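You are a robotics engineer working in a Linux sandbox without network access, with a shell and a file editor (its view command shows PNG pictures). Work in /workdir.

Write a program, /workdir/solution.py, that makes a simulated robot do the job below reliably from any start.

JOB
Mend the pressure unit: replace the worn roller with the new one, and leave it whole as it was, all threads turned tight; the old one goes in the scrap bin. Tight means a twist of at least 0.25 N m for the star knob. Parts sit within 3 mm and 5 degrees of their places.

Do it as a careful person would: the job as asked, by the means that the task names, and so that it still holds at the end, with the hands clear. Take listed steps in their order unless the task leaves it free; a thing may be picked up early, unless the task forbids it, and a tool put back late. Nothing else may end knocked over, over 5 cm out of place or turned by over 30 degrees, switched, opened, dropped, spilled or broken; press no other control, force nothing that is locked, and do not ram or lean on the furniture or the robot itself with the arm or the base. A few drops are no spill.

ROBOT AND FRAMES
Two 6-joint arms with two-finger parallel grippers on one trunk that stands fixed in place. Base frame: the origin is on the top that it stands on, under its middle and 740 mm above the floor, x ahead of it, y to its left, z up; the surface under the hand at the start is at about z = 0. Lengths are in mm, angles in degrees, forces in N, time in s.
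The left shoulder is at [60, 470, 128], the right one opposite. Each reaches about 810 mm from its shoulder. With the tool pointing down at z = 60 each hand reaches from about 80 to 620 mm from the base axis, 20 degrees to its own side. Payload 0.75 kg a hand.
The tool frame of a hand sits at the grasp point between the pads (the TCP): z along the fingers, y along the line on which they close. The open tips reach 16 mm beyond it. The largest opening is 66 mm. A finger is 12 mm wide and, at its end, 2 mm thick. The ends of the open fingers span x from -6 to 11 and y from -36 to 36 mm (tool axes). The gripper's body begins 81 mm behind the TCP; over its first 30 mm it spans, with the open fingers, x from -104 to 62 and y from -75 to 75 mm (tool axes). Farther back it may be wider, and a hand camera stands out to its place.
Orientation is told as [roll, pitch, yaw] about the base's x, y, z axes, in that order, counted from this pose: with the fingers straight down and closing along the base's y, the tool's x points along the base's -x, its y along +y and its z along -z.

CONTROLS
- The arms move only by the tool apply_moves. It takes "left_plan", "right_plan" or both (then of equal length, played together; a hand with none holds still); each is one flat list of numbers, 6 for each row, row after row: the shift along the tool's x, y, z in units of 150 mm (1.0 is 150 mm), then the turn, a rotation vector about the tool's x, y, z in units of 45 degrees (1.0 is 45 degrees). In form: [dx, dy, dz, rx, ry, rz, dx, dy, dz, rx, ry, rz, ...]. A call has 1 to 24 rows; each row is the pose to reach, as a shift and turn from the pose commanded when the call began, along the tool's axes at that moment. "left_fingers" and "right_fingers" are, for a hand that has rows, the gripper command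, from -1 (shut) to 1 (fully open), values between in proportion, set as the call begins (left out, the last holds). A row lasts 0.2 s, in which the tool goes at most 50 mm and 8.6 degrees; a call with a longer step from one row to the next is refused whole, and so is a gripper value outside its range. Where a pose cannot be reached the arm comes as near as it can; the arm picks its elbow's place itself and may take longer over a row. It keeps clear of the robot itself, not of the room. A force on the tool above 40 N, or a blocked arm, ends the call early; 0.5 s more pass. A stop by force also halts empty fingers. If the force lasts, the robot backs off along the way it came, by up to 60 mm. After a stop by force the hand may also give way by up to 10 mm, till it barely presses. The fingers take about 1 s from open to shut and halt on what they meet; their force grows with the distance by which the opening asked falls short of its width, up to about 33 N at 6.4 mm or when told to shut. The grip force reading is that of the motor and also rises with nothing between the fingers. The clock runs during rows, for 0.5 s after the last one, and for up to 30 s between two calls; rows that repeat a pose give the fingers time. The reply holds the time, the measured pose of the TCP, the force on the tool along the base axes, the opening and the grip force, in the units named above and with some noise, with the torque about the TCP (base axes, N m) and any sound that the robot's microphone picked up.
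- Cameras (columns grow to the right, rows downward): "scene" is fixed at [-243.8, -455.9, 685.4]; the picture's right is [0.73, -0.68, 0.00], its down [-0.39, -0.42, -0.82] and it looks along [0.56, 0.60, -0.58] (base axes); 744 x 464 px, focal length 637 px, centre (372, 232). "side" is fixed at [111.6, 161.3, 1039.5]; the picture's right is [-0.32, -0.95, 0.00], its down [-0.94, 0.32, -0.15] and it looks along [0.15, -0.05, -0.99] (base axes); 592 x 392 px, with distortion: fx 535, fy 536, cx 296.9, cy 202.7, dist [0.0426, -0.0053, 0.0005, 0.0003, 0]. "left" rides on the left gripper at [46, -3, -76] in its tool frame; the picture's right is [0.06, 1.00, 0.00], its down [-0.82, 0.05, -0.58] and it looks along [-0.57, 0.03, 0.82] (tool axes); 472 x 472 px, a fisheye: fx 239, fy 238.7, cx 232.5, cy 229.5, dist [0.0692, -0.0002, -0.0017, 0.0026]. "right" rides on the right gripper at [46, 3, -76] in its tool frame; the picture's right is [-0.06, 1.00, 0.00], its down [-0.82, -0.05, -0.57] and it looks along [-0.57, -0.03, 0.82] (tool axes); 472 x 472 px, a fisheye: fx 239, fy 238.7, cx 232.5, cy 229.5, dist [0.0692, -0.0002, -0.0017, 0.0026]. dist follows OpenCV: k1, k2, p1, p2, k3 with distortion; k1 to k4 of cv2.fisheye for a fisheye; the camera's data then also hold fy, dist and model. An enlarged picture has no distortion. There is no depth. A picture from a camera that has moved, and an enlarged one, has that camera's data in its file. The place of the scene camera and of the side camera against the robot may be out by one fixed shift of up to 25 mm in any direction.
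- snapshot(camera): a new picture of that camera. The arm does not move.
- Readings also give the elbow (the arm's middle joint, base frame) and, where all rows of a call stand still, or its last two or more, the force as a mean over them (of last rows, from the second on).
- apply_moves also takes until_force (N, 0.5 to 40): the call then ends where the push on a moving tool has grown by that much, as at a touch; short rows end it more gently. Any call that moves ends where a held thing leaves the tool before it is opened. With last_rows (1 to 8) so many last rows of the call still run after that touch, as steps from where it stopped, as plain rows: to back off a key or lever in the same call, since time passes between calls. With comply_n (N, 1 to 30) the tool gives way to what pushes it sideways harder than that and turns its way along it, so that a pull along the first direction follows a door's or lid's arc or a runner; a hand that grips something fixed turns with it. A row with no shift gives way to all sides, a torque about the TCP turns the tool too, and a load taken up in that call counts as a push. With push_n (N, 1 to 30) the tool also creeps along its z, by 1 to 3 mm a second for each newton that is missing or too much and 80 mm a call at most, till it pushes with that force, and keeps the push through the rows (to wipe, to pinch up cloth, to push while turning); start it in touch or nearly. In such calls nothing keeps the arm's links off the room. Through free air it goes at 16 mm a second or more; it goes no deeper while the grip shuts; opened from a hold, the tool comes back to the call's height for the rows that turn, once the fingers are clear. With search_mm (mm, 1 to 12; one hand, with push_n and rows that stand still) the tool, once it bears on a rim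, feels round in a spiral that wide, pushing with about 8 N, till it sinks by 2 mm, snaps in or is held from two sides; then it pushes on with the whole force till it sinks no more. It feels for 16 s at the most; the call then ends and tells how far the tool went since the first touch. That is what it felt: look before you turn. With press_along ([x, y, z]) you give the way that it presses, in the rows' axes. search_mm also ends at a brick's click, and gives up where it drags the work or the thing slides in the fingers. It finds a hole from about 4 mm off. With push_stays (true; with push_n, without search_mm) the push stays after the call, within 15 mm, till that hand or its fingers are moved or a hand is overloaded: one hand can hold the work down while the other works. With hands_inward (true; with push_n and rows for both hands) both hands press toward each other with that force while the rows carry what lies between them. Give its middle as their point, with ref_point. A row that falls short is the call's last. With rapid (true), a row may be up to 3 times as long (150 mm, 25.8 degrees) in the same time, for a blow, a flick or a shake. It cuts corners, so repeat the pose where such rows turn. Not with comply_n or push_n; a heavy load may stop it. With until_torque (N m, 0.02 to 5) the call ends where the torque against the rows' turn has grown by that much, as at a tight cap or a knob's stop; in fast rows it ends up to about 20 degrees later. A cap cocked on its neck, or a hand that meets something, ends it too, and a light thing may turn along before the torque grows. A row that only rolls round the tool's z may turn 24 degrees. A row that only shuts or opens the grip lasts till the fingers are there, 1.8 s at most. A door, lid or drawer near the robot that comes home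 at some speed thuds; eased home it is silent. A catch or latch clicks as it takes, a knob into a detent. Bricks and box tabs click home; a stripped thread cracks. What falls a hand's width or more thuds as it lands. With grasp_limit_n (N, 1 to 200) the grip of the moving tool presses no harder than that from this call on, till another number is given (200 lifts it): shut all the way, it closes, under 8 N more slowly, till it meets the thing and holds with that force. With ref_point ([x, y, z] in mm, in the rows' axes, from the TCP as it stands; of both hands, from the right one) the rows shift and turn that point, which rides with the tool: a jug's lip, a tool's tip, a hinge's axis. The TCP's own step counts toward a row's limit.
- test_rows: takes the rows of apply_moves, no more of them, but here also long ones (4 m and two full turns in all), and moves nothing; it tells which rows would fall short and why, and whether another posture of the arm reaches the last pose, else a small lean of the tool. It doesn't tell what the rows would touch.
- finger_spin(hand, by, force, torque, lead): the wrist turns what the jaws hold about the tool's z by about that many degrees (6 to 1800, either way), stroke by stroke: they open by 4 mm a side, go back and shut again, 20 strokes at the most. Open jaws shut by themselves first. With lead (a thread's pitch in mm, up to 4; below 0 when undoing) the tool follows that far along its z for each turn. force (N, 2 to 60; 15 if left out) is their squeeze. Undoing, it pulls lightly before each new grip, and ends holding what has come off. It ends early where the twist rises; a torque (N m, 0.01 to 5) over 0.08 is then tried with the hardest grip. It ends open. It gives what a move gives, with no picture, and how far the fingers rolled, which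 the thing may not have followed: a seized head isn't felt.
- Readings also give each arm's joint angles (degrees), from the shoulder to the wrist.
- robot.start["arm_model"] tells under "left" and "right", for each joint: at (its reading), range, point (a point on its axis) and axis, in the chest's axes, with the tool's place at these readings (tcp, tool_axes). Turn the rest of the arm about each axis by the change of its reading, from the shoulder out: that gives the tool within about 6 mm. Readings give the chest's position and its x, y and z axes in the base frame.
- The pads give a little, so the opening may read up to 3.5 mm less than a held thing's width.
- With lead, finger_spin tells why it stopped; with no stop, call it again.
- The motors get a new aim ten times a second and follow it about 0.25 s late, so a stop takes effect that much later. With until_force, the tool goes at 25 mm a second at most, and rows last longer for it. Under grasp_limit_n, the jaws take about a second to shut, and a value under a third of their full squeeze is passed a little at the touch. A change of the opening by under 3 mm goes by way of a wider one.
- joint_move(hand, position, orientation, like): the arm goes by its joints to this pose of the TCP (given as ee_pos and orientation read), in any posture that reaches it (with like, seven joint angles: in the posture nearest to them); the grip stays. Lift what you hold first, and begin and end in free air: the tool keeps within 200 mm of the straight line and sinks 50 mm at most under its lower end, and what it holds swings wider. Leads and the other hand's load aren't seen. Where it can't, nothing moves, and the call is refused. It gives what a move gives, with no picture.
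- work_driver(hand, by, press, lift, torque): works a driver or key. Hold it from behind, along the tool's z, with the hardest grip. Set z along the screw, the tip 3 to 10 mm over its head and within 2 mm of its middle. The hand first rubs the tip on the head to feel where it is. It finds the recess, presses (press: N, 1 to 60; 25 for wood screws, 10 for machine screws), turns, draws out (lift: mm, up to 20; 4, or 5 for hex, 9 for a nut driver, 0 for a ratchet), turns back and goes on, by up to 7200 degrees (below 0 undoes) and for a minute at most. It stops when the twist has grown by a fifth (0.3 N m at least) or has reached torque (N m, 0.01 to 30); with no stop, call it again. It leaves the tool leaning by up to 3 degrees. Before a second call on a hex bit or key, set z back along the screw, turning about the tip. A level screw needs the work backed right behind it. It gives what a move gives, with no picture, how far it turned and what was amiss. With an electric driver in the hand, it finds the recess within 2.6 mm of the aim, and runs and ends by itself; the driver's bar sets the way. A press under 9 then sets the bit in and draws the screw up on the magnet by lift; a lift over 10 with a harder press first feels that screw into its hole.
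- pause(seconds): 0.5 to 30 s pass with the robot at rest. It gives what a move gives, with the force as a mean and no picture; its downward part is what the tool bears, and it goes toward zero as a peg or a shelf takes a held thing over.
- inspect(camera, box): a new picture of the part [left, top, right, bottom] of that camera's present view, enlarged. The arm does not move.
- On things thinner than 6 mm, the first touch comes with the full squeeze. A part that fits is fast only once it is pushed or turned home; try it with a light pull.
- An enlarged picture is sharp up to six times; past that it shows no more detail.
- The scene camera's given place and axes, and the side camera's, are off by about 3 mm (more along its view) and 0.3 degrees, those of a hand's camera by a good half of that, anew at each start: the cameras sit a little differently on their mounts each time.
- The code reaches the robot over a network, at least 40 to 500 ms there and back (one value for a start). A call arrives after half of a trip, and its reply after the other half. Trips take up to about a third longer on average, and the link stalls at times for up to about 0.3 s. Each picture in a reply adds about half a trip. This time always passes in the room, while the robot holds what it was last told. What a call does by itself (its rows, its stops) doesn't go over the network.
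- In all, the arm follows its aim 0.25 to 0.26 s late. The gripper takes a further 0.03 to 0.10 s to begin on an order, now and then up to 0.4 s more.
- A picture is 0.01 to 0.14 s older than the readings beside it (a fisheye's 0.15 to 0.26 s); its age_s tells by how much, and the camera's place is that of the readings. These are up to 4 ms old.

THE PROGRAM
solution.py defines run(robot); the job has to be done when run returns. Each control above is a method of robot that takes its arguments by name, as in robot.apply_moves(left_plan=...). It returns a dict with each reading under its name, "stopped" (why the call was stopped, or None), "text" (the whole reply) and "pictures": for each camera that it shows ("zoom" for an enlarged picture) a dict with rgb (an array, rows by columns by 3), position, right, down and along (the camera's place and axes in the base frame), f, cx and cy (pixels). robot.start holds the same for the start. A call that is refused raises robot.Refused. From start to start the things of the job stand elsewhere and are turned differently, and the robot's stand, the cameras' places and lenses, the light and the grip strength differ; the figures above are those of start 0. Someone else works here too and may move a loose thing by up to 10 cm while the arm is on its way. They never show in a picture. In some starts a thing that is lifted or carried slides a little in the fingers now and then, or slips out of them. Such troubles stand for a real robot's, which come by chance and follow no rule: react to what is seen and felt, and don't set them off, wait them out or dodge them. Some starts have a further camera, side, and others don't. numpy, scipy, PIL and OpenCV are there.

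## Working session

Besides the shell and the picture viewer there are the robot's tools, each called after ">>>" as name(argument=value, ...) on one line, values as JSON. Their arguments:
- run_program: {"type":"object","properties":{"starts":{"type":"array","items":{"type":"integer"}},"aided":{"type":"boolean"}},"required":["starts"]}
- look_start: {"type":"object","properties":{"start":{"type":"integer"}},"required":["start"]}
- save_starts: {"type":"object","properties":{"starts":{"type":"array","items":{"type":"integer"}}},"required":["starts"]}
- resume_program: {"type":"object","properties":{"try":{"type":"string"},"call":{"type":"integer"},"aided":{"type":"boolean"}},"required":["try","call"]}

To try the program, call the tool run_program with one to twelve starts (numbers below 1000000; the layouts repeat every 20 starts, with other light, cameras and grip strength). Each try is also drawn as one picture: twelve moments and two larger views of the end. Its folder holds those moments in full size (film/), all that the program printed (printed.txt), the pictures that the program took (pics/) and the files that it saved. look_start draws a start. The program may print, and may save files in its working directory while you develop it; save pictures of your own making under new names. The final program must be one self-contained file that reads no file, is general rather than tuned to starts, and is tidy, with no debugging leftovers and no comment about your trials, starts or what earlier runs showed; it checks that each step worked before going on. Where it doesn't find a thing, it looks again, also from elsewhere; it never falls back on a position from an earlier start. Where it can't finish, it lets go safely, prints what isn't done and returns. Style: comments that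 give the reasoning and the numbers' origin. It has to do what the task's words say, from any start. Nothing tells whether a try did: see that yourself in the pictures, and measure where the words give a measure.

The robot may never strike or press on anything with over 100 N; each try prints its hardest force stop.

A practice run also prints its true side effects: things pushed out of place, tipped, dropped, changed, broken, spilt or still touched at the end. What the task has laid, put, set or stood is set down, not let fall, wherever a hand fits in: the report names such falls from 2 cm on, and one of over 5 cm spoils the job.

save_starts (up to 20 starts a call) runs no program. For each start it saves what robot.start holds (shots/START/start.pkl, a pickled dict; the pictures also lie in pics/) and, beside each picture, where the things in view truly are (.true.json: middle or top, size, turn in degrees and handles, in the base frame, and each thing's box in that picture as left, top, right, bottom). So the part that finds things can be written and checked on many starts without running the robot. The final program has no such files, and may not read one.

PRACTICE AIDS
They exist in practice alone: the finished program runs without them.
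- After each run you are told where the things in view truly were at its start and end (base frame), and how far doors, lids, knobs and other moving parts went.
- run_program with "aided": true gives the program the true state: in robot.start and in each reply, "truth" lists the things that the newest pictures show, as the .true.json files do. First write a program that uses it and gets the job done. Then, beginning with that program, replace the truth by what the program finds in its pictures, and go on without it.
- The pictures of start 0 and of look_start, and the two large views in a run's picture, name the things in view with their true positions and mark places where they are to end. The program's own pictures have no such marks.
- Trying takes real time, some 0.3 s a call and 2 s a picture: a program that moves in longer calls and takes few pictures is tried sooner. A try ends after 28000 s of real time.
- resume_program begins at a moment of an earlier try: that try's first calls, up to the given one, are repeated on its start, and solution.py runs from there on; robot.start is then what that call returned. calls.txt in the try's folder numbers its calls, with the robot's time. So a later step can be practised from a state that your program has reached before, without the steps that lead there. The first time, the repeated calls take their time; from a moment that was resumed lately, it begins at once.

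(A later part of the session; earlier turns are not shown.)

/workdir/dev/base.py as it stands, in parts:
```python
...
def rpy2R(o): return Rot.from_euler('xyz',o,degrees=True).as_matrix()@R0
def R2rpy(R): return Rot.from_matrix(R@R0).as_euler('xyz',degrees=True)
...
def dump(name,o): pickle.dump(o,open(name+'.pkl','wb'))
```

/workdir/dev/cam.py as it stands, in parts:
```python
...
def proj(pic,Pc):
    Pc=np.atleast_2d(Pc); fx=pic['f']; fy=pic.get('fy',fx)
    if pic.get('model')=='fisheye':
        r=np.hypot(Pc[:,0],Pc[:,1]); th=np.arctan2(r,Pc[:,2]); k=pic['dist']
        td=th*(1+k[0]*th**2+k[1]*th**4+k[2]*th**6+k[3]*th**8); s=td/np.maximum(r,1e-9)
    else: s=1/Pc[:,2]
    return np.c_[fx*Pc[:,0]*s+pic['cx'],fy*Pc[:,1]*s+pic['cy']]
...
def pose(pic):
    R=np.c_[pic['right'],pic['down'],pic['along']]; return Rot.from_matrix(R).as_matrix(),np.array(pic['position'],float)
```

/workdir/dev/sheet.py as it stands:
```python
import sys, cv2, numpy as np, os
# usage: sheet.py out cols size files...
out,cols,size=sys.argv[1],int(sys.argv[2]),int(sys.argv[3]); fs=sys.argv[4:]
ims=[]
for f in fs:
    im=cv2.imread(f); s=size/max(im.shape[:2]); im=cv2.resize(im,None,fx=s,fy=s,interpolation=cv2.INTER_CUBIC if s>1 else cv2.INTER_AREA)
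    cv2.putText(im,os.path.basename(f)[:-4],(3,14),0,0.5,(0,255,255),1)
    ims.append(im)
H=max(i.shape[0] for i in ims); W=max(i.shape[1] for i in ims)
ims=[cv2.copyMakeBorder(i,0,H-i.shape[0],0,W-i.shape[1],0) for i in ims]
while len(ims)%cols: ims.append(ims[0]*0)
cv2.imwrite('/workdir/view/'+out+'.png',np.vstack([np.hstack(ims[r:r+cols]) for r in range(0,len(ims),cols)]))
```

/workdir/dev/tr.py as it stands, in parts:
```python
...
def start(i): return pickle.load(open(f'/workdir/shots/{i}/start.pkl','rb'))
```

>>> run_program(starts=[0,1,2,10], aided=true)

```text
start 0: the program ran to its end; ended at 136 s after 124 calls; force stops 0; side effects: none; picture: runs/003_start0/film.png
truly, at the start (base frame, mm): steel roller middle [330.0, 195.0, 51.0], turned -90.0 degrees; new roller middle [259.0, -19.0, 23.0], turned -175.0 degrees; bridge plate middle [330.0, 150.0, 79.0], turned -90.0 degrees; star knob middle [330.0, 150.0, 96.0], turned -90.0 degrees; worn roller middle [330.0, 105.0, 51.0], turned -90.0 degrees; scrap bin top [337.0, -182.0, 4.0], turned -108.0 degrees; pressure unit base middle [330.0, 150.0, 46.0], turned -90.0 degrees; leaflet middle [543.0, 216.0, 133.0], turned -99.0 degrees; scrap bin middle [337.0, -182.0, 25.0], turned -108.0 degrees; label roll middle [180.0, 70.0, 20.0], turned -90.0 degrees
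truly, at the end (base frame, mm): steel roller middle [330.0, 195.0, 51.0], turned -90.0 degrees; new roller middle [259.0, -19.0, 23.0], turned -175.0 degrees; bridge plate middle [330.0, 150.0, 79.0], turned -90.0 degrees; star knob middle [330.0, 150.0, 96.0], turned -90.0 degrees; worn roller middle [330.0, 105.0, 51.0], turned -90.0 degrees; scrap bin top [337.0, -182.0, 4.0], turned -108.0 degrees; pressure unit base middle [330.0, 150.0, 46.0], turned -90.0 degrees; label roll middle [180.0, 70.0, 20.0], turned -90.0 degrees; leaflet middle [543.0, 216.0, 133.0], turned -99.0 degrees; scrap bin middle [337.0, -182.0, 25.0], turned -108.0 degrees
.0] F [-0.9, 1.7, -5.3] T [-0.18, -0.22, 0.04] gap 66.0 0.1 None
l t 111.8 cmd [250. 330. 220.] [0. 0. 0.] is [251.5, 327.0, 218.1] [-0.2, -0.3, 0.2] F [5.3, -4.8, 3.4] T [-0.13, -0.3, 0.02] gap 66.0 0.0 None
r t 114.5 cmd [300.   0. 200.] [ 0.  0. 65.] is [298.6, -4.2, 205.4] [-0.1, -0.6, 64.5] F [-7.1, -14.6, -6.4] T [0.2, -0.04, 0.01] gap 66.3 0.0 None
r t 115.6 cmd [300.   0. 200.] [ 0.  0. 65.] is [298.8, -2.7, 205.3] [-0.2, -0.6, 64.8] F [-8.0, -15.9, -6.6] T [0.25, -0.04, 0.0] gap 66.3 0.1 None
r t 116.8 cmd [300.   0. 200.] [ 0.  0. 65.] is [298.7, -2.6, 205.3] [-0.2, -0.6, 64.8] F [-7.3, -14.7, -6.4] T [0.24, -0.05, 0.0] gap 66.3 0.1 None
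r t 118.7 cmd [310.  40. 150.] [ 0.  0. 65.] is [309.6, 33.7, 154.5] [-0.2, -0.4, 65.2] F [-5.4, -9.6, -3.2] T [0.24, -0.05, 0.04] gap 66.3 0.1 None
r t 120.1 cmd [310.  40. 150.] [ 0.  0. 65.] is [309.6, 34.2, 154.1] [-0.2, -0.5, 65.2] F [-3.5, -8.2, -1.6] T [0.26, -0.06, 0.06] gap 66.3 0.2 None
r t 122.3 cmd [330. 105. 170.] [  0. -30.  65.] is [330.5, 104.9, 150.6] [-0.4, -27.8, 65.1] F [7.7, 18.0, 2.7] T [-0.12, 0.11, 0.05] gap 66.3 0.0 None
r t 123.6 cmd [330. 105. 170.] [  0. -30.  65.] is [330.3, 105.1, 151.5] [-0.3, -28.2, 65.1] F [8.5, 18.0, 3.1] T [-0.18, 0.14, 0.04] gap 66.3 0.0 None
r t 125.2 cmd [330. 105. 130.] [  0. -30.  65.] is [330.2, 104.1, 114.9] [-0.3, -28.5, 65.1] F [7.3, 15.0, 1.0] T [-0.13, 0.06, -0.06] gap 66.3 0.0 None
r t 126.4 cmd [330. 105. 130.] [  0. -30.  65.] is [329.7, 103.6, 113.6] [-0.3, -28.5, 65.1] F [6.1, 15.3, 0.9] T [-0.24, 0.08, -0.03] gap 66.3 0.0 None
r t 128.1 cmd [330. 105. 130.] [  0. -25.  65.] is [329.7, 102.8, 133.2] [-0.3, -25.7, 65.0] F [-8.7, -14.8, -2.7] T [0.14, -0.09, 0.0] gap 66.3 0.1 None
r t 129.4 cmd [330. 105. 130.] [  0. -25.  65.] is [329.7, 102.6, 133.4] [-0.3, -25.5, 65.0] F [-7.6, -14.9, -3.4] T [0.21, -0.13, -0.03] gap 66.3 0.1 None
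r t 130.9 cmd [330. 105. 130.] [  0. -20.  65.] is [330.1, 103.1, 133.5] [-0.3, -20.7, 65.0] F [-7.9, -17.1, -3.8] T [0.12, -0.13, 0.02] gap 66.3 0.0 None
r t 132.2 cmd [330. 105. 130.] [  0. -20.  65.] is [330.1, 103.1, 133.9] [-0.3, -20.6, 65.0] F [-8.3, -17.7, -4.2] T [0.19, -0.13, -0.01] gap 66.3 0.0 None
r t 133.9 cmd [330. 105. 130.] [  0. -15.  65.] is [330.1, 103.2, 134.2] [-0.2, -18.0, 65.0] F [-4.0, -10.6, -1.5] T [0.23, -0.06, 0.02] gap 66.3 0.1 None
r t 135.1 cmd [330. 105. 130.] [  0. -15.  65.] is [330.1, 103.3, 134.3] [-0.2, -18.0, 65.0] F [-4.7, -9.6, -1.5] T [0.2, -0.08, -0.01] gap 66.3 0.1 None
taken

start 1: the program ran to its end; ended at 94 s after 124 calls; force stops 0; side effects: none; picture: runs/003_start1/film.png
truly, at the start (base frame, mm): steel roller middle [280.0, 145.0, 51.0], turned -90.0 degrees; new roller middle [147.0, -86.0, 23.0], turned 19.0 degrees; bridge plate middle [280.0, 100.0, 79.0], turned -90.0 degrees; star knob middle [280.0, 100.0, 96.0], turned -90.0 degrees; worn roller middle [280.0, 55.0, 51.0], turned -90.0 degrees; scrap bin top [311.0, -146.0, 4.0], turned -71.0 degrees; scrap bin middle [311.0, -146.0, 25.0], turned -71.0 degrees; leaflet middle [494.0, 206.0, 133.0], turned -74.0 degrees; pressure unit base middle [280.0, 100.0, 46.0], turned -90.0 degrees; label roll middle [130.0, 20.0, 20.0], turned -90.0 degrees
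truly, at the end (base frame, mm): steel roller middle [280.0, 145.0, 51.0], turned -90.0 degrees; new roller middle [147.0, -86.0, 23.0], turned 19.0 degrees; bridge plate middle [280.0, 100.0, 79.0], turned -90.0 degrees; star knob middle [280.0, 100.0, 96.0], turned -90.0 degrees; worn roller middle [280.0, 55.0, 51.0], turned -90.0 degrees; scrap bin top [311.0, -146.0, 4.0], turned -71.0 degrees; pressure unit base middle [280.0, 100.0, 46.0], turned -90.0 degrees; label roll middle [130.0, 20.0, 20.0], turned -90.0 degrees; scrap bin middle [311.0, -146.0, 25.0], turned -71.0 degrees; leaflet middle [494.0, 206.0, 133.0], turned -74.0 degrees
07.3] [0.3, -1.5, 90.0] F [-0.1, 0.8, -5.4] T [-0.19, -0.17, 0.04] gap 65.6 0.1 None
l t 77.4 cmd [250. 330. 220.] [0. 0. 0.] is [250.6, 325.4, 219.7] [-0.5, 0.0, 0.3] F [6.5, -5.3, 2.9] T [-0.13, -0.29, 0.02] gap 65.6 0.1 None
r t 79.8 cmd [250. -50. 200.] [ 0.  0. 65.] is [249.9, -52.2, 204.3] [-0.2, -0.4, 64.3] F [-5.1, -11.6, -6.3] T [0.26, -0.05, -0.02] gap 65.9 0.1 None
r t 80.6 cmd [250. -50. 200.] [ 0.  0. 65.] is [249.9, -51.4, 204.9] [-0.2, -0.4, 64.4] F [-5.7, -11.6, -5.9] T [0.28, -0.06, -0.01] gap 65.9 0.0 None
r t 81.5 cmd [250. -50. 200.] [ 0.  0. 65.] is [249.9, -51.2, 205.0] [-0.3, -0.5, 64.4] F [-3.6, -11.4, -5.1] T [0.25, -0.07, -0.05] gap 65.9 0.0 None
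r t 82.6 cmd [260. -10. 150.] [ 0.  0. 65.] is [262.2, -13.6, 153.8] [-0.3, 0.2, 64.9] F [-4.8, -12.1, -3.0] T [-0.28, 0.05, 0.01] gap 65.9 0.1 None
r t 83.6 cmd [260. -10. 150.] [ 0.  0. 65.] is [262.4, -12.3, 153.0] [-0.3, 0.1, 64.9] F [-4.8, -11.4, -2.1] T [-0.3, 0.07, -0.02] gap 65.9 0.1 None
r t 85.1 cmd [280.  55. 170.] [  0. -30.  65.] is [282.7, 56.0, 153.9] [-0.5, -27.9, 65.2] F [6.9, 13.5, 2.5] T [-0.17, 0.11, 0.02] gap 65.9 0.0 None
r t 86.1 cmd [280.  55. 170.] [  0. -30.  65.] is [282.5, 56.5, 154.0] [-0.5, -28.2, 65.3] F [6.7, 14.3, 1.8] T [-0.27, 0.14, -0.01] gap 65.9 0.0 None
r t 87.0 cmd [280.  55. 130.] [  0. -30.  65.] is [281.8, 55.1, 129.9] [-0.5, -29.5, 65.3] F [4.2, 6.5, 3.3] T [-0.2, 0.14, 0.0] gap 65.9 0.1 None
r t 88.0 cmd [280.  55. 130.] [  0. -30.  65.] is [281.7, 55.0, 128.7] [-0.5, -29.5, 65.3] F [3.1, 6.0, 2.0] T [-0.28, 0.17, -0.01] gap 65.9 0.0 None
r t 88.9 cmd [280.  55. 130.] [  0. -25.  65.] is [280.3, 52.8, 134.5] [-0.5, -25.3, 65.1] F [-4.9, -11.5, -2.5] T [0.18, -0.11, -0.01] gap 65.9 0.0 None
r t 89.9 cmd [280.  55. 130.] [  0. -25.  65.] is [280.3, 53.0, 134.7] [-0.5, -25.2, 65.1] F [-4.7, -11.9, -3.2] T [0.23, -0.17, 0.01] gap 65.9 0.1 None
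r t 90.8 cmd [280.  55. 130.] [  0. -20.  65.] is [279.2, 53.1, 133.8] [-0.3, -20.5, 65.0] F [-4.5, -12.0, -2.3] T [0.18, -0.15, 0.0] gap 65.9 0.0 None
r t 91.8 cmd [280.  55. 130.] [  0. -20.  65.] is [279.3, 53.4, 133.3] [-0.3, -20.4, 65.0] F [-5.1, -13.3, -3.0] T [0.21, -0.15, 0.02] gap 65.9 0.0 None
r t 92.7 cmd [280.  55. 130.] [  0. -15.  65.] is [279.2, 52.7, 133.7] [-0.5, -15.5, 65.0] F [-6.2, -14.1, -3.3] T [0.2, -0.08, 0.0] gap 65.9 0.0 None
r t 93.8 cmd [280.  55. 130.] [  0. -15.  65.] is [279.4, 52.9, 133.8] [-0.5, -15.4, 65.0] F [-6.3, -14.2, -3.5] T [0.27, -0.06, -0.01] gap 65.9 0.1 None
taken

start 2: the program ran to its end; ended at 113 s after 124 calls; force stops 0; side effects: none; picture: runs/003_start2/film.png
truly, at the start (base frame, mm): steel roller middle [330.0, 95.0, 51.0], turned -90.0 degrees; new roller middle [281.0, -114.0, 23.0], turned -132.0 degrees; bridge plate middle [330.0, 50.0, 79.0], turned -90.0 degrees; star knob middle [330.0, 50.0, 96.0], turned -90.0 degrees; worn roller middle [330.0, 5.0, 51.0], turned -90.0 degrees; scrap bin top [328.0, -267.0, 4.0], turned -91.0 degrees; pressure unit base middle [330.0, 50.0, 46.0], turned -90.0 degrees; scrap bin middle [328.0, -267.0, 25.0], turned -91.0 degrees; label roll middle [180.0, -30.0, 20.0], turned -90.0 degrees; leaflet middle [514.0, 165.0, 133.0], turned -90.0 degrees
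truly, at the end (base frame, mm): steel roller middle [330.0, 95.0, 51.0], turned -90.0 degrees; new roller middle [281.0, -114.0, 23.0], turned -132.0 degrees; bridge plate middle [330.0, 50.0, 79.0], turned -90.0 degrees; star knob middle [330.0, 50.0, 96.0], turned -90.0 degrees; worn roller middle [330.0, 5.0, 51.0], turned -90.0 degrees; scrap bin top [328.0, -267.0, 4.0], turned -91.0 degrees; pressure unit base middle [330.0, 50.0, 46.0], turned -90.0 degrees; label roll middle [180.0, -30.0, 20.0], turned -90.0 degrees; leaflet middle [514.0, 165.0, 133.0], turned -90.0 degrees; scrap bin middle [328.0, -267.0, 25.0], turned -91.0 degrees
0.9, -1.3, 89.9] F [-0.3, -0.4, -4.8] T [-0.16, -0.17, 0.06] gap 66.0 0.1 None
l t 93.3 cmd [250. 330. 220.] [0. 0. 0.] is [251.3, 334.5, 217.5] [-0.6, -0.1, 0.3] F [5.8, -4.8, 1.9] T [-0.15, -0.25, 0.01] gap 66.0 0.0 None
r t 95.8 cmd [ 300. -100.  200.] [ 0.  0. 65.] is [298.9, -104.8, 201.8] [-0.1, 0.2, 64.5] F [-5.9, -9.6, -4.2] T [-0.24, 0.06, 0.0] gap 66.1 0.0 None
r t 96.8 cmd [ 300. -100.  200.] [ 0.  0. 65.] is [299.0, -104.0, 201.8] [-0.1, 0.1, 64.6] F [-6.8, -10.2, -4.0] T [-0.23, 0.05, -0.01] gap 66.1 0.0 None
r t 97.9 cmd [ 300. -100.  200.] [ 0.  0. 65.] is [299.0, -103.7, 201.9] [-0.1, 0.1, 64.6] F [-5.9, -8.6, -1.9] T [-0.22, 0.07, -0.01] gap 66.1 0.0 None
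r t 99.3 cmd [310. -60. 150.] [ 0.  0. 65.] is [310.1, -65.6, 151.3] [0.0, 0.3, 64.9] F [-7.8, -11.6, -3.6] T [-0.21, 0.06, 0.01] gap 66.1 0.1 None
r t 100.4 cmd [310. -60. 150.] [ 0.  0. 65.] is [310.1, -64.9, 150.8] [0.0, 0.2, 64.9] F [-6.3, -11.5, -2.1] T [-0.2, 0.07, 0.03] gap 66.1 0.0 None
r t 102.3 cmd [330.   5. 170.] [  0. -30.  65.] is [332.7, 4.0, 153.8] [-0.2, -27.9, 65.0] F [8.0, 11.9, 1.6] T [-0.14, 0.0, -0.02] gap 66.1 0.1 None
r t 103.4 cmd [330.   5. 170.] [  0. -30.  65.] is [332.7, 4.4, 153.9] [-0.2, -28.2, 65.1] F [7.3, 12.0, 1.4] T [-0.24, 0.06, -0.01] gap 66.1 0.1 None
r t 104.6 cmd [330.   5. 130.] [  0. -30.  65.] is [331.7, 3.6, 131.6] [-0.5, -29.9, 65.4] F [1.8, 3.8, 3.2] T [-0.17, 0.02, -0.03] gap 66.1 0.0 None
r t 105.7 cmd [330.   5. 130.] [  0. -30.  65.] is [331.5, 3.3, 130.4] [-0.5, -30.0, 65.3] F [2.9, 4.4, 3.8] T [-0.25, 0.08, 0.02] gap 66.1 0.1 None
r t 107.0 cmd [330.   5. 130.] [  0. -25.  65.] is [331.1, 0.6, 131.1] [-0.3, -25.5, 64.9] F [-5.4, -10.5, -2.1] T [0.15, 0.0, -0.01] gap 66.1 0.0 None
r t 108.2 cmd [330.   5. 130.] [  0. -25.  65.] is [330.2, 1.1, 131.3] [-0.4, -24.9, 64.8] F [-6.0, -10.7, -1.9] T [0.22, -0.06, -0.01] gap 66.1 0.0 None
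r t 109.4 cmd [330.   5. 130.] [  0. -20.  65.] is [331.1, 1.5, 131.9] [-0.2, -20.4, 64.9] F [-6.7, -11.0, -2.7] T [0.17, -0.04, -0.01] gap 66.1 0.0 None
r t 110.5 cmd [330.   5. 130.] [  0. -20.  65.] is [331.3, 1.8, 132.1] [-0.2, -20.3, 64.8] F [-5.9, -12.2, -2.6] T [0.22, -0.07, 0.0] gap 66.1 0.0 None
r t 112.0 cmd [330.   5. 130.] [  0. -15.  65.] is [331.1, 1.9, 131.6] [-0.2, -15.5, 64.7] F [-7.6, -12.8, -3.6] T [0.16, -0.01, 0.03] gap 66.1 0.0 None
r t 113.1 cmd [330.   5. 130.] [  0. -15.  65.] is [331.1, 2.0, 131.6] [-0.2, -15.3, 64.7] F [-6.0, -12.4, -3.1] T [0.24, -0.05, 0.0] gap 66.1 0.1 None
taken

start 10: the program ran to its end; ended at 122 s after 124 calls; force stops 2, the hardest at 40 N; side effects: none; picture: runs/003_start10/film.png
truly, at the start (base frame, mm): steel roller middle [330.0, 195.0, 51.0], turned -90.0 degrees; new roller middle [195.0, -24.0, 23.0], turned -74.0 degrees; bridge plate middle [330.0, 150.0, 79.0], turned -90.0 degrees; star knob middle [330.0, 150.0, 96.0], turned -90.0 degrees; worn roller middle [330.0, 105.0, 51.0], turned -90.0 degrees; scrap bin top [437.0, -189.0, 4.0], turned -104.0 degrees; pressure unit base middle [330.0, 150.0, 46.0], turned -90.0 degrees; label roll middle [180.0, 70.0, 20.0], turned -90.0 degrees; leaflet middle [551.0, 153.0, 133.0], turned -102.0 degrees; scrap bin middle [437.0, -189.0, 25.0], turned -104.0 degrees
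truly, at the end (base frame, mm): steel roller middle [330.0, 195.0, 51.0], turned -90.0 degrees; new roller middle [195.0, -24.0, 23.0], turned -74.0 degrees; bridge plate middle [330.0, 150.0, 79.0], turned -90.0 degrees; star knob middle [330.0, 150.0, 96.0], turned -90.0 degrees; worn roller middle [330.0, 105.0, 51.0], turned -90.0 degrees; scrap bin top [437.0, -189.0, 4.0], turned -104.0 degrees; pressure unit base middle [330.0, 150.0, 46.0], turned -90.0 degrees; label roll middle [180.0, 70.0, 20.0], turned -90.0 degrees; leaflet middle [551.0, 153.0, 133.0], turned -102.0 degrees; scrap bin middle [437.0, -189.0, 25.0], turned -104.0 degrees
0, -0.3, 64.5] F [-7.0, -14.5, -6.7] T [0.13, -0.13, -0.03] gap 66.0 0.0 None
r t 103.2 cmd [300.   0. 200.] [ 0.  0. 65.] is [303.0, -2.1, 205.1] [0.0, -0.4, 64.5] F [-8.1, -14.7, -7.0] T [0.23, -0.17, -0.06] gap 66.0 0.1 None
r t 104.4 cmd [300.   0. 200.] [ 0.  0. 65.] is [303.0, -2.0, 205.2] [0.0, -0.4, 64.6] F [-6.8, -14.6, -6.7] T [0.19, -0.2, -0.05] gap 66.0 0.1 None
r t 106.0 cmd [310.  40. 150.] [ 0.  0. 65.] is [309.8, 31.9, 164.2] [0.0, -0.9, 64.9] F [-2.7, -4.2, 0.3] T [0.17, -0.11, -0.03] gap 66.0 0.0 None
r t 107.1 cmd [310.  40. 150.] [ 0.  0. 65.] is [309.2, 32.6, 161.3] [0.0, -0.5, 65.0] F [-1.5, -3.2, 1.3] T [0.28, -0.05, 0.03] gap 66.0 0.1 None
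r t 109.5 cmd [330. 105. 170.] [  0. -30.  65.] is [330.1, 94.5, 169.4] [0.0, -19.4, 64.9] F [7.1, 14.1, 6.1] T [0.27, -0.16, -0.02] gap 66.0 0.1 stopped in row 4 (right hand): the force on the tool passed its limit at 40 N (the readings are from after the stop); the commanded pose is now the measured one
r t 110.7 cmd [330. 105. 170.] [  0. -30.  65.] is [329.9, 93.6, 168.8] [0.0, -19.1, 64.9] F [10.6, 21.9, 11.9] T [0.21, -0.15, 0.0] gap 66.0 0.1 None
r t 112.2 cmd [330. 105. 130.] [  0. -30.  65.] is [329.5, 92.8, 160.6] [0.0, -17.9, 64.8] F [7.1, 16.4, 6.3] T [0.24, -0.14, 0.0] gap 66.0 0.0 stopped in row 1 (right hand): the force on the tool passed its limit at 40 N (the readings are from after the stop); the commanded pose is now the measured one
r t 113.3 cmd [330. 105. 130.] [  0. -30.  65.] is [329.4, 92.7, 160.4] [0.0, -17.9, 64.8] F [7.8, 15.7, 6.6] T [0.27, -0.11, -0.04] gap 66.0 0.1 None
r t 114.7 cmd [330. 105. 130.] [  0. -25.  65.] is [329.2, 92.1, 147.3] [0.0, -16.2, 64.8] F [-1.8, -5.6, -6.3] T [-0.27, 0.12, 0.0] gap 66.0 0.1 None
r t 115.9 cmd [330. 105. 130.] [  0. -25.  65.] is [329.3, 91.8, 148.1] [0.0, -16.3, 64.8] F [-2.4, -4.4, -7.0] T [-0.23, 0.12, 0.01] gap 66.0 0.1 None
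r t 117.4 cmd [330. 105. 130.] [  0. -20.  65.] is [329.3, 92.0, 149.3] [0.0, -16.4, 64.8] F [-1.9, -3.2, -6.8] T [-0.11, 0.11, 0.05] gap 66.0 0.2 None
r t 118.5 cmd [330. 105. 130.] [  0. -20.  65.] is [329.2, 92.0, 147.2] [0.0, -16.1, 64.8] F [-1.2, -2.4, -5.7] T [-0.26, 0.19, 0.03] gap 66.0 0.0 None
r t 119.9 cmd [330. 105. 130.] [  0. -15.  65.] is [329.2, 92.0, 147.6] [0.0, -16.1, 64.8] F [-1.2, -2.7, -5.1] T [-0.2, 0.15, 0.0] gap 66.0 0.1 None
r t 121.1 cmd [330. 105. 130.] [  0. -15.  65.] is [329.2, 91.9, 148.2] [0.0, -16.2, 64.8] F [-1.1, -1.8, -5.5] T [-0.23, 0.12, 0.0] gap 66.0 0.0 None
taken
```

```bash
cd /workdir/runs/003_start0/pics; fs=($(ls *.png | grep -v ^000)); python3 ../../../dev/sheet.py a 4 400 ${fs[0]} ${fs[2]} ${fs[12]} ${fs[15]} ${fs[17]} ${fs[18]} ${fs[20]} ${fs[22]} ${fs[23]} ${fs[33]} ${fs[34]} ${fs[36]}
cd /workdir/dev; cat > a2.py <<'E'
import pickle; from cam import *
from scipy.optimize import least_squares
from scipy import ndimage as ni
Us={0:(330,150),1:(280,100),2:(330,50),10:(330,150)}
def model(g):
    bx,by,bz,pz=g
    return np.array([[-bx,-by,bz],[-bx,by,bz],[bx,-by,bz],[bx,by,bz],[0,-45,pz],[0,45,pz]])
def blobs(pic):
    im=pic['rgb'].astype(np.float32); g=im.mean(2); res=[]
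    # dark blobs
    bg=cv2.morphologyEx(g,cv2.MORPH_CLOSE,cv2.getStructuringElement(cv2.MORPH_ELLIPSE,(27,27)))
    r=im[...,0]; op=cv2.morphologyEx(r,cv2.MORPH_OPEN,cv2.getStructuringElement(cv2.MORPH_ELLIPSE,(31,31)))
    for kind,m,ch in ((0,g<0.6*bg,g),(1,(r>op+60),r)):
        n,lab,st,c=cv2.connectedComponentsWithStats(m.astype(np.uint8))
        for i in range(1,n):
            x,y,w,h,a=st[i]
            if a<25 or a>700 or max(w,h)>1.7*min(w,h) or x<3 or y<3 or x+w>469 or y+h>469: continue
            sl=np.s_[max(0,y-4):y+h+4,max(0,x-4):x+w+4]; mm=lab[sl]==i
            ys,xs=np.nonzero(mm); ev=np.linalg.eigvalsh(np.cov(xs,ys))
            if a/(4*np.pi*np.sqrt(ev.prod()))<0.96: continue
            ring=ni.binary_dilation(mm,iterations=3)&~ni.binary_dilation(mm,iterations=2); core=ni.binary_erosion(mm,iterations=1)
            o=np.median(ch[sl][ring]); q=np.median(ch[sl][core])
            if kind==0 and ch[sl][ring].min()<q+0.6*(o-q): continue
            w_=np.clip(((ch[sl]-o)/(q-o)-0.3)/0.4,0,1)*ni.binary_dilation(mm,iterations=2)
            cy,cx=ni.center_of_mass(w_); res.append((kind,cx+sl[1].start,cy+sl[0].start,w_.sum()))
    return np.array(res)
data=[]
for s,U in Us.items():
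    out=pickle.load(open(f'../runs/003_start{s}/out.pkl','rb'))
    for k,(side,p,R,r,z) in enumerate(out):
        pic=z['pictures'][side]; Rc,pc=pose(pic); M=model([36,88,26,84])+[*U,0]
        uv=proj(pic,(M-pc)@Rc); B=blobs(pic); best=None
        kinds=np.array([0,0,0,0,1,1])
        for j in range(6):
            for b in B:
                if b[0]!=kinds[j]: continue
                d=b[1:3]-uv[j]
                if np.hypot(*d)>45: continue
                D=np.linalg.norm((uv+d)[:,None]-B[None,:,1:3],axis=2)+1e3*(kinds[:,None]!=B[None,:,0])
                sc=np.minimum(D.min(1),14).sum()
                if best is None or sc<best[0]: best=(sc,{i:B[D[i].argmin(),1:3] for i in range(6) if D[i].min()<14})
        data.append(dict(s=s,k=k,side=side,U=np.r_[U,0],pic={a:b for a,b in pic.items() if a!='rgb'},obs=best[1] if best else {},cmd=(p,R),r={a:b for a,b in r.items() if a not in('truth','pictures')}))
print([len(d['obs']) for d in data])
good=[d for d in data if len(d['obs'])>=4]
def fit(d,g,off=(0,0)):
    Rc,pc=pose(d['pic']); M=model(g)+d['U']; idx=list(d['obs']); o=np.array([d['obs'][i] for i in idx])+off
    f=lambda x:(proj(d['pic'],(M[idx]-pc-x[:3])@(Rot.from_rotvec(x[3:],degrees=True).as_matrix()@Rc))-o).ravel()
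    r=least_squares(f,np.zeros(6)); return r.x,r.fun
for off in ((0,0),(.5,.5)):
    r=least_squares(lambda g:np.concatenate([fit(d,g,off)[1] for d in good if len(d['obs'])>=5]),[36,88,26,84.],loss='soft_l1',f_scale=0.2,diff_step=1e-3)
    print(off,r.x,np.sqrt(np.mean(r.fun**2)),np.median(abs(r.fun)))
pickle.dump(data,open('d2.pkl','wb'))
E
python3 a2.py
```

```text
[6, 5, 5, 6, 6, 6, 4, 5, 4, 4, 4, 4, 4, 4, 4, 3, 3, 3, 2, 5, 5, 4, 3, 3, 3, 3, 3, 2, 3, 3, 3, 3, 3, 4, 4, 3, 2, 2, 3, 2, 6, 6, 4, 6, 6, 6, 5, 6, 4, 4, 4, 5, 4, 4, 4, 3, 4, 4, 2, 5, 6, 4, 2, 2, 2, 2, 2, 3, 2, 2, 2, 2, 2, 4, 4, 3, 2, 2, 3, 3, 6, 5, 2, 6, 6, 5, 5, 6, 4, 4, 4, 5, 4, 4, 4, 3, 4, 4, 3, 0, 5, 5, 2, 2, 2, 2, 2, 2, 2, 2, 2, 2, 2, 3, 4, 3, 2, 3, 3, 3, 6, 6, 6, 6, 6, 6, 5, 6, 4, 3, 4, 5, 4, 4, 4, 3, 4, 4, 4, 5, 6, 5, 4, 3, 3, 3, 3, 3, 3, 3, 3, 3, 3, 4, 3, 3, 4, 3, 3, 3]
(0, 0) [34.84052275 86.65054724 32.39083005 87.99335839] 0.06581710203655597 0.037586056062117734
(0.5, 0.5) [34.80496012 86.57115928 32.4483119  87.79673201] 0.06722613345078796 0.03638546286740052
numpy/_core/fromnumeric.py:3860: RuntimeWarning: Mean of empty slice.
  return _methods._mean(a, axis=axis, dtype=dtype,
numpy/_core/_methods.py:144: RuntimeWarning: invalid value encountered in divide
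  ret = ret.dtype.type(ret / rcount)
```

View /workdir/view/a.png

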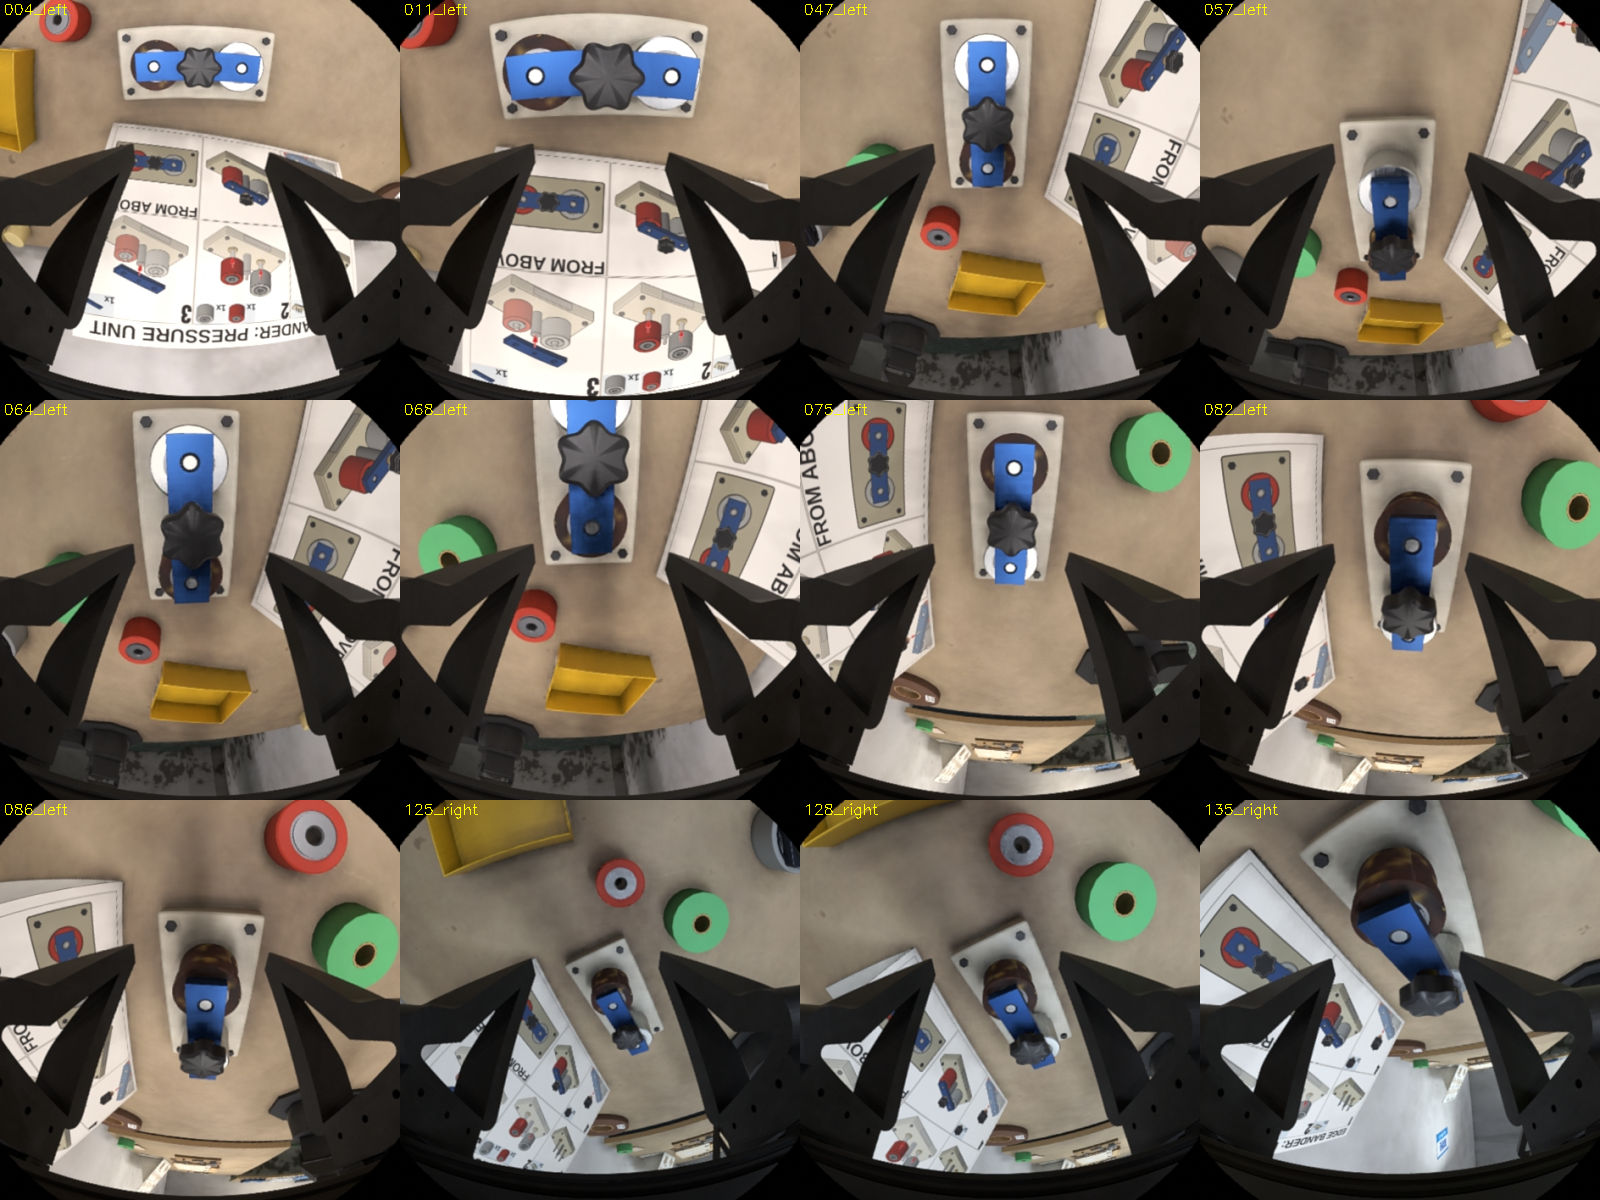

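```bash
cd /workdir/dev; cat > kin.py <<'E'
import numpy as np
from scipy.spatial.transform import Rotation as Rot
from scipy.optimize import least_squares
J6=[0,1,3,4,5,6]
class Kin:
    def __init__(s,start,side):
        m=start['arm_model'][side]; s.at=np.array(m['at'])[J6]; s.pt=np.array(m['point'])[J6]+[0,0,128]; s.ax=np.array(m['axis'])[J6]
        s.tcp=np.array(m['tcp'])+[0,0,128]; s.R=Rot.from_matrix(np.array(m['tool_axes']).T).as_matrix()
    def fk(s,q):
        p=s.tcp.copy(); R=s.R.copy()
        for i in range(5,-1,-1):
            M=Rot.from_rotvec(s.ax[i]*(q[i]-s.at[i]),degrees=True).as_matrix(); p=s.pt[i]+M@(p-s.pt[i]); R=M@R
        return p,R
    def ik(s,p,R,q0):
        def f(q):
            a,B=s.fk(q); return np.r_[a-p,Rot.from_matrix(B@R.T).as_rotvec(degrees=True)*4]
        return least_squares(f,q0,method='lm').x
E
cat > a3.py <<'E'
import pickle,sys; from cam import *; from kin import *; from tr import *; from base import rpy2R,R2rpy
np.set_printoptions(precision=1,suppress=True,linewidth=200,floatmode='fixed',sign=' ')
data=pickle.load(open('d2.pkl','rb'))
M0=np.array([[-35,-87,27.],[-35,87,27],[35,-87,27],[35,87,27],[0,-45,83],[0,45,83]])
for d in data:
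    if d['s'] not in (0,10): continue
    side=d['side']; K=Kin(start(d['s']),side); r=d['r']; q=np.array(r[side+'_joint angles'])[J6]
    p=np.array(r[side+'_ee_pos']); R=rpy2R(r[side+'_orientation']); q=K.ik(p,R,q)
    qc=K.ik(*d['cmd'],q)
    txt=f"{d['s']} {d['k']:2d} {side[0]} {(d['cmd'][0]-d['U']).astype(int)} {R2rpy(d['cmd'][1]).round().astype(int)} read-cmd q {q-qc}"
    if len(d['obs'])>=4:
        Rc,pc=pose(d['pic']); M=M0+d['U']; idx=list(d['obs']); o=np.array([d['obs'][i] for i in idx])
        def f(x):
            E=Rot.from_rotvec(x[3:],degrees=True).as_matrix()
            return (proj(d['pic'],(M[idx]-(p+x[:3]+E@(pc-p)))@(E@Rc))-o).ravel()
        s=least_squares(f,np.zeros(6)); x=s.x
        qt=K.ik(p+x[:3],Rot.from_rotvec(x[3:],degrees=True).as_matrix()@R,q)
        txt+=f" true-read {x[:3]} {x[3:]} q {qt-q} n{len(idx)} {abs(s.fun).max():.2f}"
        print(txt)
E
python3 a3.py
```

```text
0  0 l [  30    0  240] [ 0  0  0] read-cmd q [-0.3 -0.3  0.8 -0.0 -0.6 -0.4] true-read [ 5.8 -6.5 -1.9] [ 2.3 -4.3 -2.1] q [ 2.1  0.9 -0.8 -4.7 -1.3 -0.5] n6 0.09
0  1 l [  30    0  190] [ 0  0  0] read-cmd q [-0.2  0.4 -0.3 -0.1  0.2 -0.4] true-read [ 5.9 -6.0 -2.0] [ 2.2 -4.3 -2.8] q [ 2.0  0.8 -0.7 -4.6 -1.4 -0.6] n5 0.06
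0  2 l [  30    0  150] [ 0  0  0] read-cmd q [-0.2 -0.0 -0.9 -0.0  0.5 -0.4] true-read [ 5.6 -5.9 -2.3] [ 2.2 -4.1 -3.3] q [ 2.0  0.8 -0.6 -4.6 -1.4 -0.6] n5 0.10
0  3 l [  30    0  190] [ 0  0  0] read-cmd q [-0.3  0.7  0.8  0.0 -0.5 -0.4] true-read [ 5.8 -6.2 -2.3] [ 2.3 -4.3 -3.0] q [ 2.1  0.8 -0.7 -4.7 -1.4 -0.5] n6 0.20
0  4 l [ 30 -30 190] [ 0  0  0] read-cmd q [-0.2 -0.4  0.6 -0.1 -0.3 -0.3] true-read [ 5.7 -6.5 -2.8] [ 2.0 -4.2 -2.7] q [ 1.9  0.9 -0.8 -4.5 -1.3 -0.7] n6 0.11
0  5 l [  30    0  190] [ 0  0  0] read-cmd q [ 0.1  1.8 -0.1 -0.0 -0.2  0.1] true-read [ 5.5 -6.2 -2.3] [ 2.2 -4.3 -3.0] q [ 2.1  0.8 -0.6 -4.7 -1.4 -0.5] n6 0.20
0  6 l [  30   30  190] [ 0  0  0] read-cmd q [ 0.3  1.8 -0.4 -0.0  0.1  0.3] true-read [ 6.0 -5.9 -2.0] [ 2.5 -4.2 -3.1] q [ 2.2  0.8 -0.7 -4.8 -1.3 -0.3] n4 0.06
0  7 l [  30    0  190] [ 0  0  0] read-cmd q [ 0.0 -0.2  0.3 -0.0 -0.3 -0.1] true-read [ 5.9 -6.0 -2.0] [ 2.2 -4.2 -2.9] q [ 2.0  0.8 -0.7 -4.6 -1.4 -0.6] n5 0.07
0  8 l [-30   0 190] [ 0  0  0] read-cmd q [-0.0  1.7 -0.7 -0.0  0.4 -0.0] true-read [ 6.7 -6.1 -2.6] [ 1.7 -4.2 -3.1] q [ 1.9  1.0 -0.7 -4.4 -1.4 -0.7] n4 0.10
0  9 l [-60   0 150] [ 0  0  0] read-cmd q [-0.1  1.5 -0.7 -0.1  0.4 -0.1] true-read [ 6.2 -6.3 -2.6] [ 1.4 -4.4 -3.7] q [ 2.0  0.9 -0.6 -4.6 -1.5 -0.5] n4 0.03
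0 10 l [   0    0  190] [  0  10   0] read-cmd q [ 0.1 -0.7  0.8 -0.4 -0.5  0.0] true-read [ 5.5 -5.2 -5.0] [ 2.0 -4.2 -2.6] q [ 2.1  0.8 -0.5 -4.5 -1.6 -0.5] n4 0.07
0 11 l [   0    0  190] [  0   0 -45] read-cmd q [ 0.1  1.6 -0.7 -0.3  0.3  0.2] true-read [ 4.1 -7.7 -2.7] [ 2.2 -4.1 -3.0] q [ 2.4  1.1 -0.9 -4.6 -1.1 -0.2] n4 0.09
0 12 l [   0    0  190] [  0   0 -90] read-cmd q [ 0.1  1.4 -0.3 -0.2  0.3  0.3] true-read [ 1.7 -7.3 -2.6] [ 2.3 -4.1 -2.9] q [ 2.6  0.8 -0.5 -4.6 -1.1  0.1] n4 0.12
0 13 l [   0   30  190] [  0   0 -90] read-cmd q [ 0.0  1.3 -0.3 -0.2  0.5  0.3] true-read [ 2.4 -6.7 -2.7] [ 2.5 -3.9 -3.1] q [ 2.6  0.8 -0.4 -4.6 -1.1  0.1] n4 0.12
0 14 l [   0   60  190] [  0   0 -90] read-cmd q [ 0.3  0.9 -0.2 -0.2  0.5  0.4] true-read [ 2.6 -5.8 -2.1] [ 2.6 -3.8 -3.2] q [ 2.7  0.6 -0.2 -4.6 -1.2  0.2] n4 0.02
0 19 l [   0    0  190] [  0   0  45] read-cmd q [ 0.2  1.6 -0.3 -0.2 -0.1 -0.1] true-read [ 6.3 -4.0 -1.9] [ 2.1 -4.5 -3.1] q [ 1.9  0.6 -0.3 -4.8 -1.5 -0.6] n5 0.11
0 20 l [   0    0  190] [  0   0  90] read-cmd q [ 0.2  1.2 -0.1 -0.3  0.1 -0.0] true-read [ 5.2 -1.7 -2.1] [ 2.3 -4.5 -3.0] q [ 1.9  0.1  0.4 -5.0 -1.6 -0.5] n5 0.16
0 21 l [  0 -45 190] [  0   0  90] read-cmd q [-0.2 -0.2  0.2 -0.4 -0.0 -0.3] true-read [ 4.5 -2.6 -2.7] [ 2.1 -4.7 -2.6] q [ 1.9  0.1  0.5 -5.0 -1.7 -0.5] n4 0.09
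0 33 r [ -30 -150  200] [  0   0  65] read-cmd q [ 0.1 -1.6  1.8 -0.2 -0.8  0.2] true-read [-0.8 -4.0  3.2] [ 0.2  1.1  1.5] q [-0.6 -0.7  0.7  1.2  0.4 -1.7] n4 0.04
0 34 r [ -20 -110  150] [  0   0  65] read-cmd q [-0.2 -4.1  7.2 -0.2 -3.1 -0.4] true-read [-0.7 -3.8  2.9] [ 0.2  1.0  1.6] q [-0.5 -2.2  3.7  1.1 -1.3 -1.7] n4 0.03
10  0 l [  30    0  240] [ 0  0  0] read-cmd q [ 0.0 -1.0  1.1 -0.1 -0.3 -0.1] true-read [ 1.7  4.9  2.1] [ 1.6  0.7  2.9] q [-0.3  0.8 -1.6 -0.6  2.4  2.5] n6 0.14
10  1 l [  30    0  190] [ 0  0  0] read-cmd q [ 0.1 -0.4 -0.3 -0.1  0.2 -0.0] true-read [ 1.7  5.1  1.9] [ 1.6  0.6  2.9] q [-0.3  0.6 -1.3 -0.6  2.2  2.6] n6 0.16
10  2 l [  30    0  150] [ 0  0  0] read-cmd q [ 0.1 -0.7 -0.2 -0.1 -0.0 -0.0] true-read [ 1.6  4.8  2.0] [ 1.5  0.6  2.9] q [-0.3  0.5 -1.2 -0.6  2.2  2.6] n6 0.28
10  3 l [  30    0  190] [ 0  0  0] read-cmd q [ 0.1  0.1  0.5 -0.1 -0.5  0.0] true-read [ 1.7  5.0  1.9] [ 1.6  0.7  2.9] q [-0.4  0.6 -1.3 -0.6  2.3  2.5] n6 0.10
10  4 l [ 30 -30 190] [ 0  0  0] read-cmd q [-0.0 -0.4  0.5 -0.2 -0.2  0.1] true-read [ 2.0  4.8  1.9] [ 1.7  0.6  2.9] q [-0.3  0.8 -1.6 -0.7  2.4  2.6] n6 0.31
10  5 l [  30    0  190] [ 0  0  0] read-cmd q [ 0.2  1.8 -0.3 -0.1  0.0  0.3] true-read [ 1.8  5.2  1.8] [ 1.6  0.6  2.8] q [-0.4  0.6 -1.2 -0.6  2.2  2.5] n6 0.14
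10  6 l [  30   30  190] [ 0  0  0] read-cmd q [ 0.3  1.8 -0.2 -0.1 -0.1  0.4] true-read [ 1.7  4.8  2.0] [ 1.6  0.7  2.8] q [-0.4  0.7 -1.3 -0.6  2.3  2.5] n5 0.14
10  7 l [  30    0  190] [ 0  0  0] read-cmd q [-0.0 -0.3  0.5 -0.1 -0.4  0.1] true-read [ 1.6  4.8  2.1] [ 1.6  0.6  2.9] q [-0.3  0.7 -1.3 -0.6  2.3  2.6] n6 0.16
10  8 l [-30   0 190] [ 0  0  0] read-cmd q [-0.1  1.6 -0.4 -0.1  0.2  0.0] true-read [ 2.6  5.7  1.9] [ 1.6  0.5  2.9] q [-0.6  0.5 -1.0 -0.5  2.1  2.4] n4 0.07
10 10 l [   0    0  190] [  0  10   0] read-cmd q [-0.1 -0.9  0.6 -0.1 -0.2 -0.0] true-read [ 2.4  5.3  2.4] [ 2.0  0.8  2.6] q [-0.5  0.7 -1.4 -0.5  2.4  2.5] n4 0.08
10 11 l [   0    0  190] [  0   0 -45] read-cmd q [-0.1  1.4 -0.2 -0.1  0.0  0.4] true-read [ 3.1  5.8  2.0] [ 1.6  0.6  2.9] q [-0.6  0.6 -1.2 -0.5  2.2  2.3] n5 0.16
10 12 l [   0    0  190] [  0   0 -90] read-cmd q [-0.1  1.3 -0.1 -0.0 -0.1  0.2] true-read [ 4.2  5.2  1.9] [ 1.6  0.7  2.9] q [-0.7  0.9 -1.6 -0.4  2.4  2.2] n4 0.07
10 13 l [   0   30  190] [  0   0 -90] read-cmd q [ 0.4  1.3 -0.4 -0.0  0.1  0.5] true-read [ 4.2  5.5  2.1] [ 1.4  0.9  2.9] q [-0.9  0.8 -1.5 -0.3  2.3  2.1] n4 0.04
10 14 l [   0   60  190] [  0   0 -90] read-cmd q [ 0.3  1.1 -0.5 -0.0  0.4  0.4] true-read [ 3.5  5.5  2.2] [ 1.3  0.7  2.9] q [-0.8  0.7 -1.3 -0.4  2.0  2.2] n4 0.02
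10 16 l [   0   30  150] [  0   0 -90] read-cmd q [-0.3 -0.9  0.8  0.0 -0.5 -0.1] true-read [ 3.9  5.3  1.9] [ 1.4  0.8  2.9] q [-0.8  0.7 -1.3 -0.4  2.1  2.2] n4 0.08
10 17 l [   0    0  150] [  0   0 -90] read-cmd q [-0.1 -0.8  0.7 -0.0 -0.5  0.0] true-read [ 4.0  5.2  1.7] [ 1.6  0.8  2.9] q [-0.7  0.8 -1.5 -0.4  2.4  2.2] n4 0.07
10 18 l [  0 -45 150] [  0   0 -90] read-cmd q [-0.1 -0.5  0.4 -0.0 -0.2 -0.0] true-read [ 4.0  5.9  2.0] [ 1.3  0.4  2.9] q [-0.7  0.4 -0.9 -0.4  1.8  2.3] n4 0.18
10 19 l [   0    0  190] [  0   0  45] read-cmd q [ 0.2  1.5 -0.3 -0.1 -0.0  0.1] true-read [ 1.8  4.2  1.6] [ 1.7  0.6  2.9] q [-0.3  0.7 -1.3 -0.6  2.3  2.6] n5 0.11
10 20 l [   0    0  190] [  0   0  90] read-cmd q [-0.0  1.2 -0.0  0.0 -0.1 -0.3] true-read [ 2.1  3.3  1.7] [ 1.7  0.6  2.9] q [-0.3  0.9 -1.6 -0.5  2.4  2.6] n6 0.26
10 21 l [  0 -45 190] [  0   0  90] read-cmd q [-0.0 -0.7  0.2 -0.1  0.1 -0.0] true-read [ 2.6  3.4  1.7] [ 1.8  0.7  3.0] q [-0.3  1.2 -2.1 -0.5  2.8  2.7] n5 0.12
10 22 l [  0 -45 130] [  0   0  90] read-cmd q [-0.0 -0.5 -0.6 -0.0  0.4 -0.0] true-read [ 3.1  3.2  2.3] [ 1.8  1.1  3.3] q [-0.5  1.2 -2.3 -0.2  3.2  2.9] n4 0.46
10 33 r [ -30 -150  200] [  0   0  65] read-cmd q [-0.4 -0.1 -0.8  0.0  0.5  0.0] true-read [-4.3 -1.9  3.8] [ 1.7  1.0  1.1] q [-0.3 -2.7  4.2  1.8 -2.5 -1.0] n4 0.04
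10 36 r [  0 -45 130] [  0 -30  65] read-cmd q [ -0.4 -21.7  36.8   0.0  -3.0  -0.2] true-read [-4.2 -1.5  3.6] [ 1.1  0.4  0.6] q [-0.0  3.9 -8.9  1.0  4.1 -0.1] n4 0.46
```

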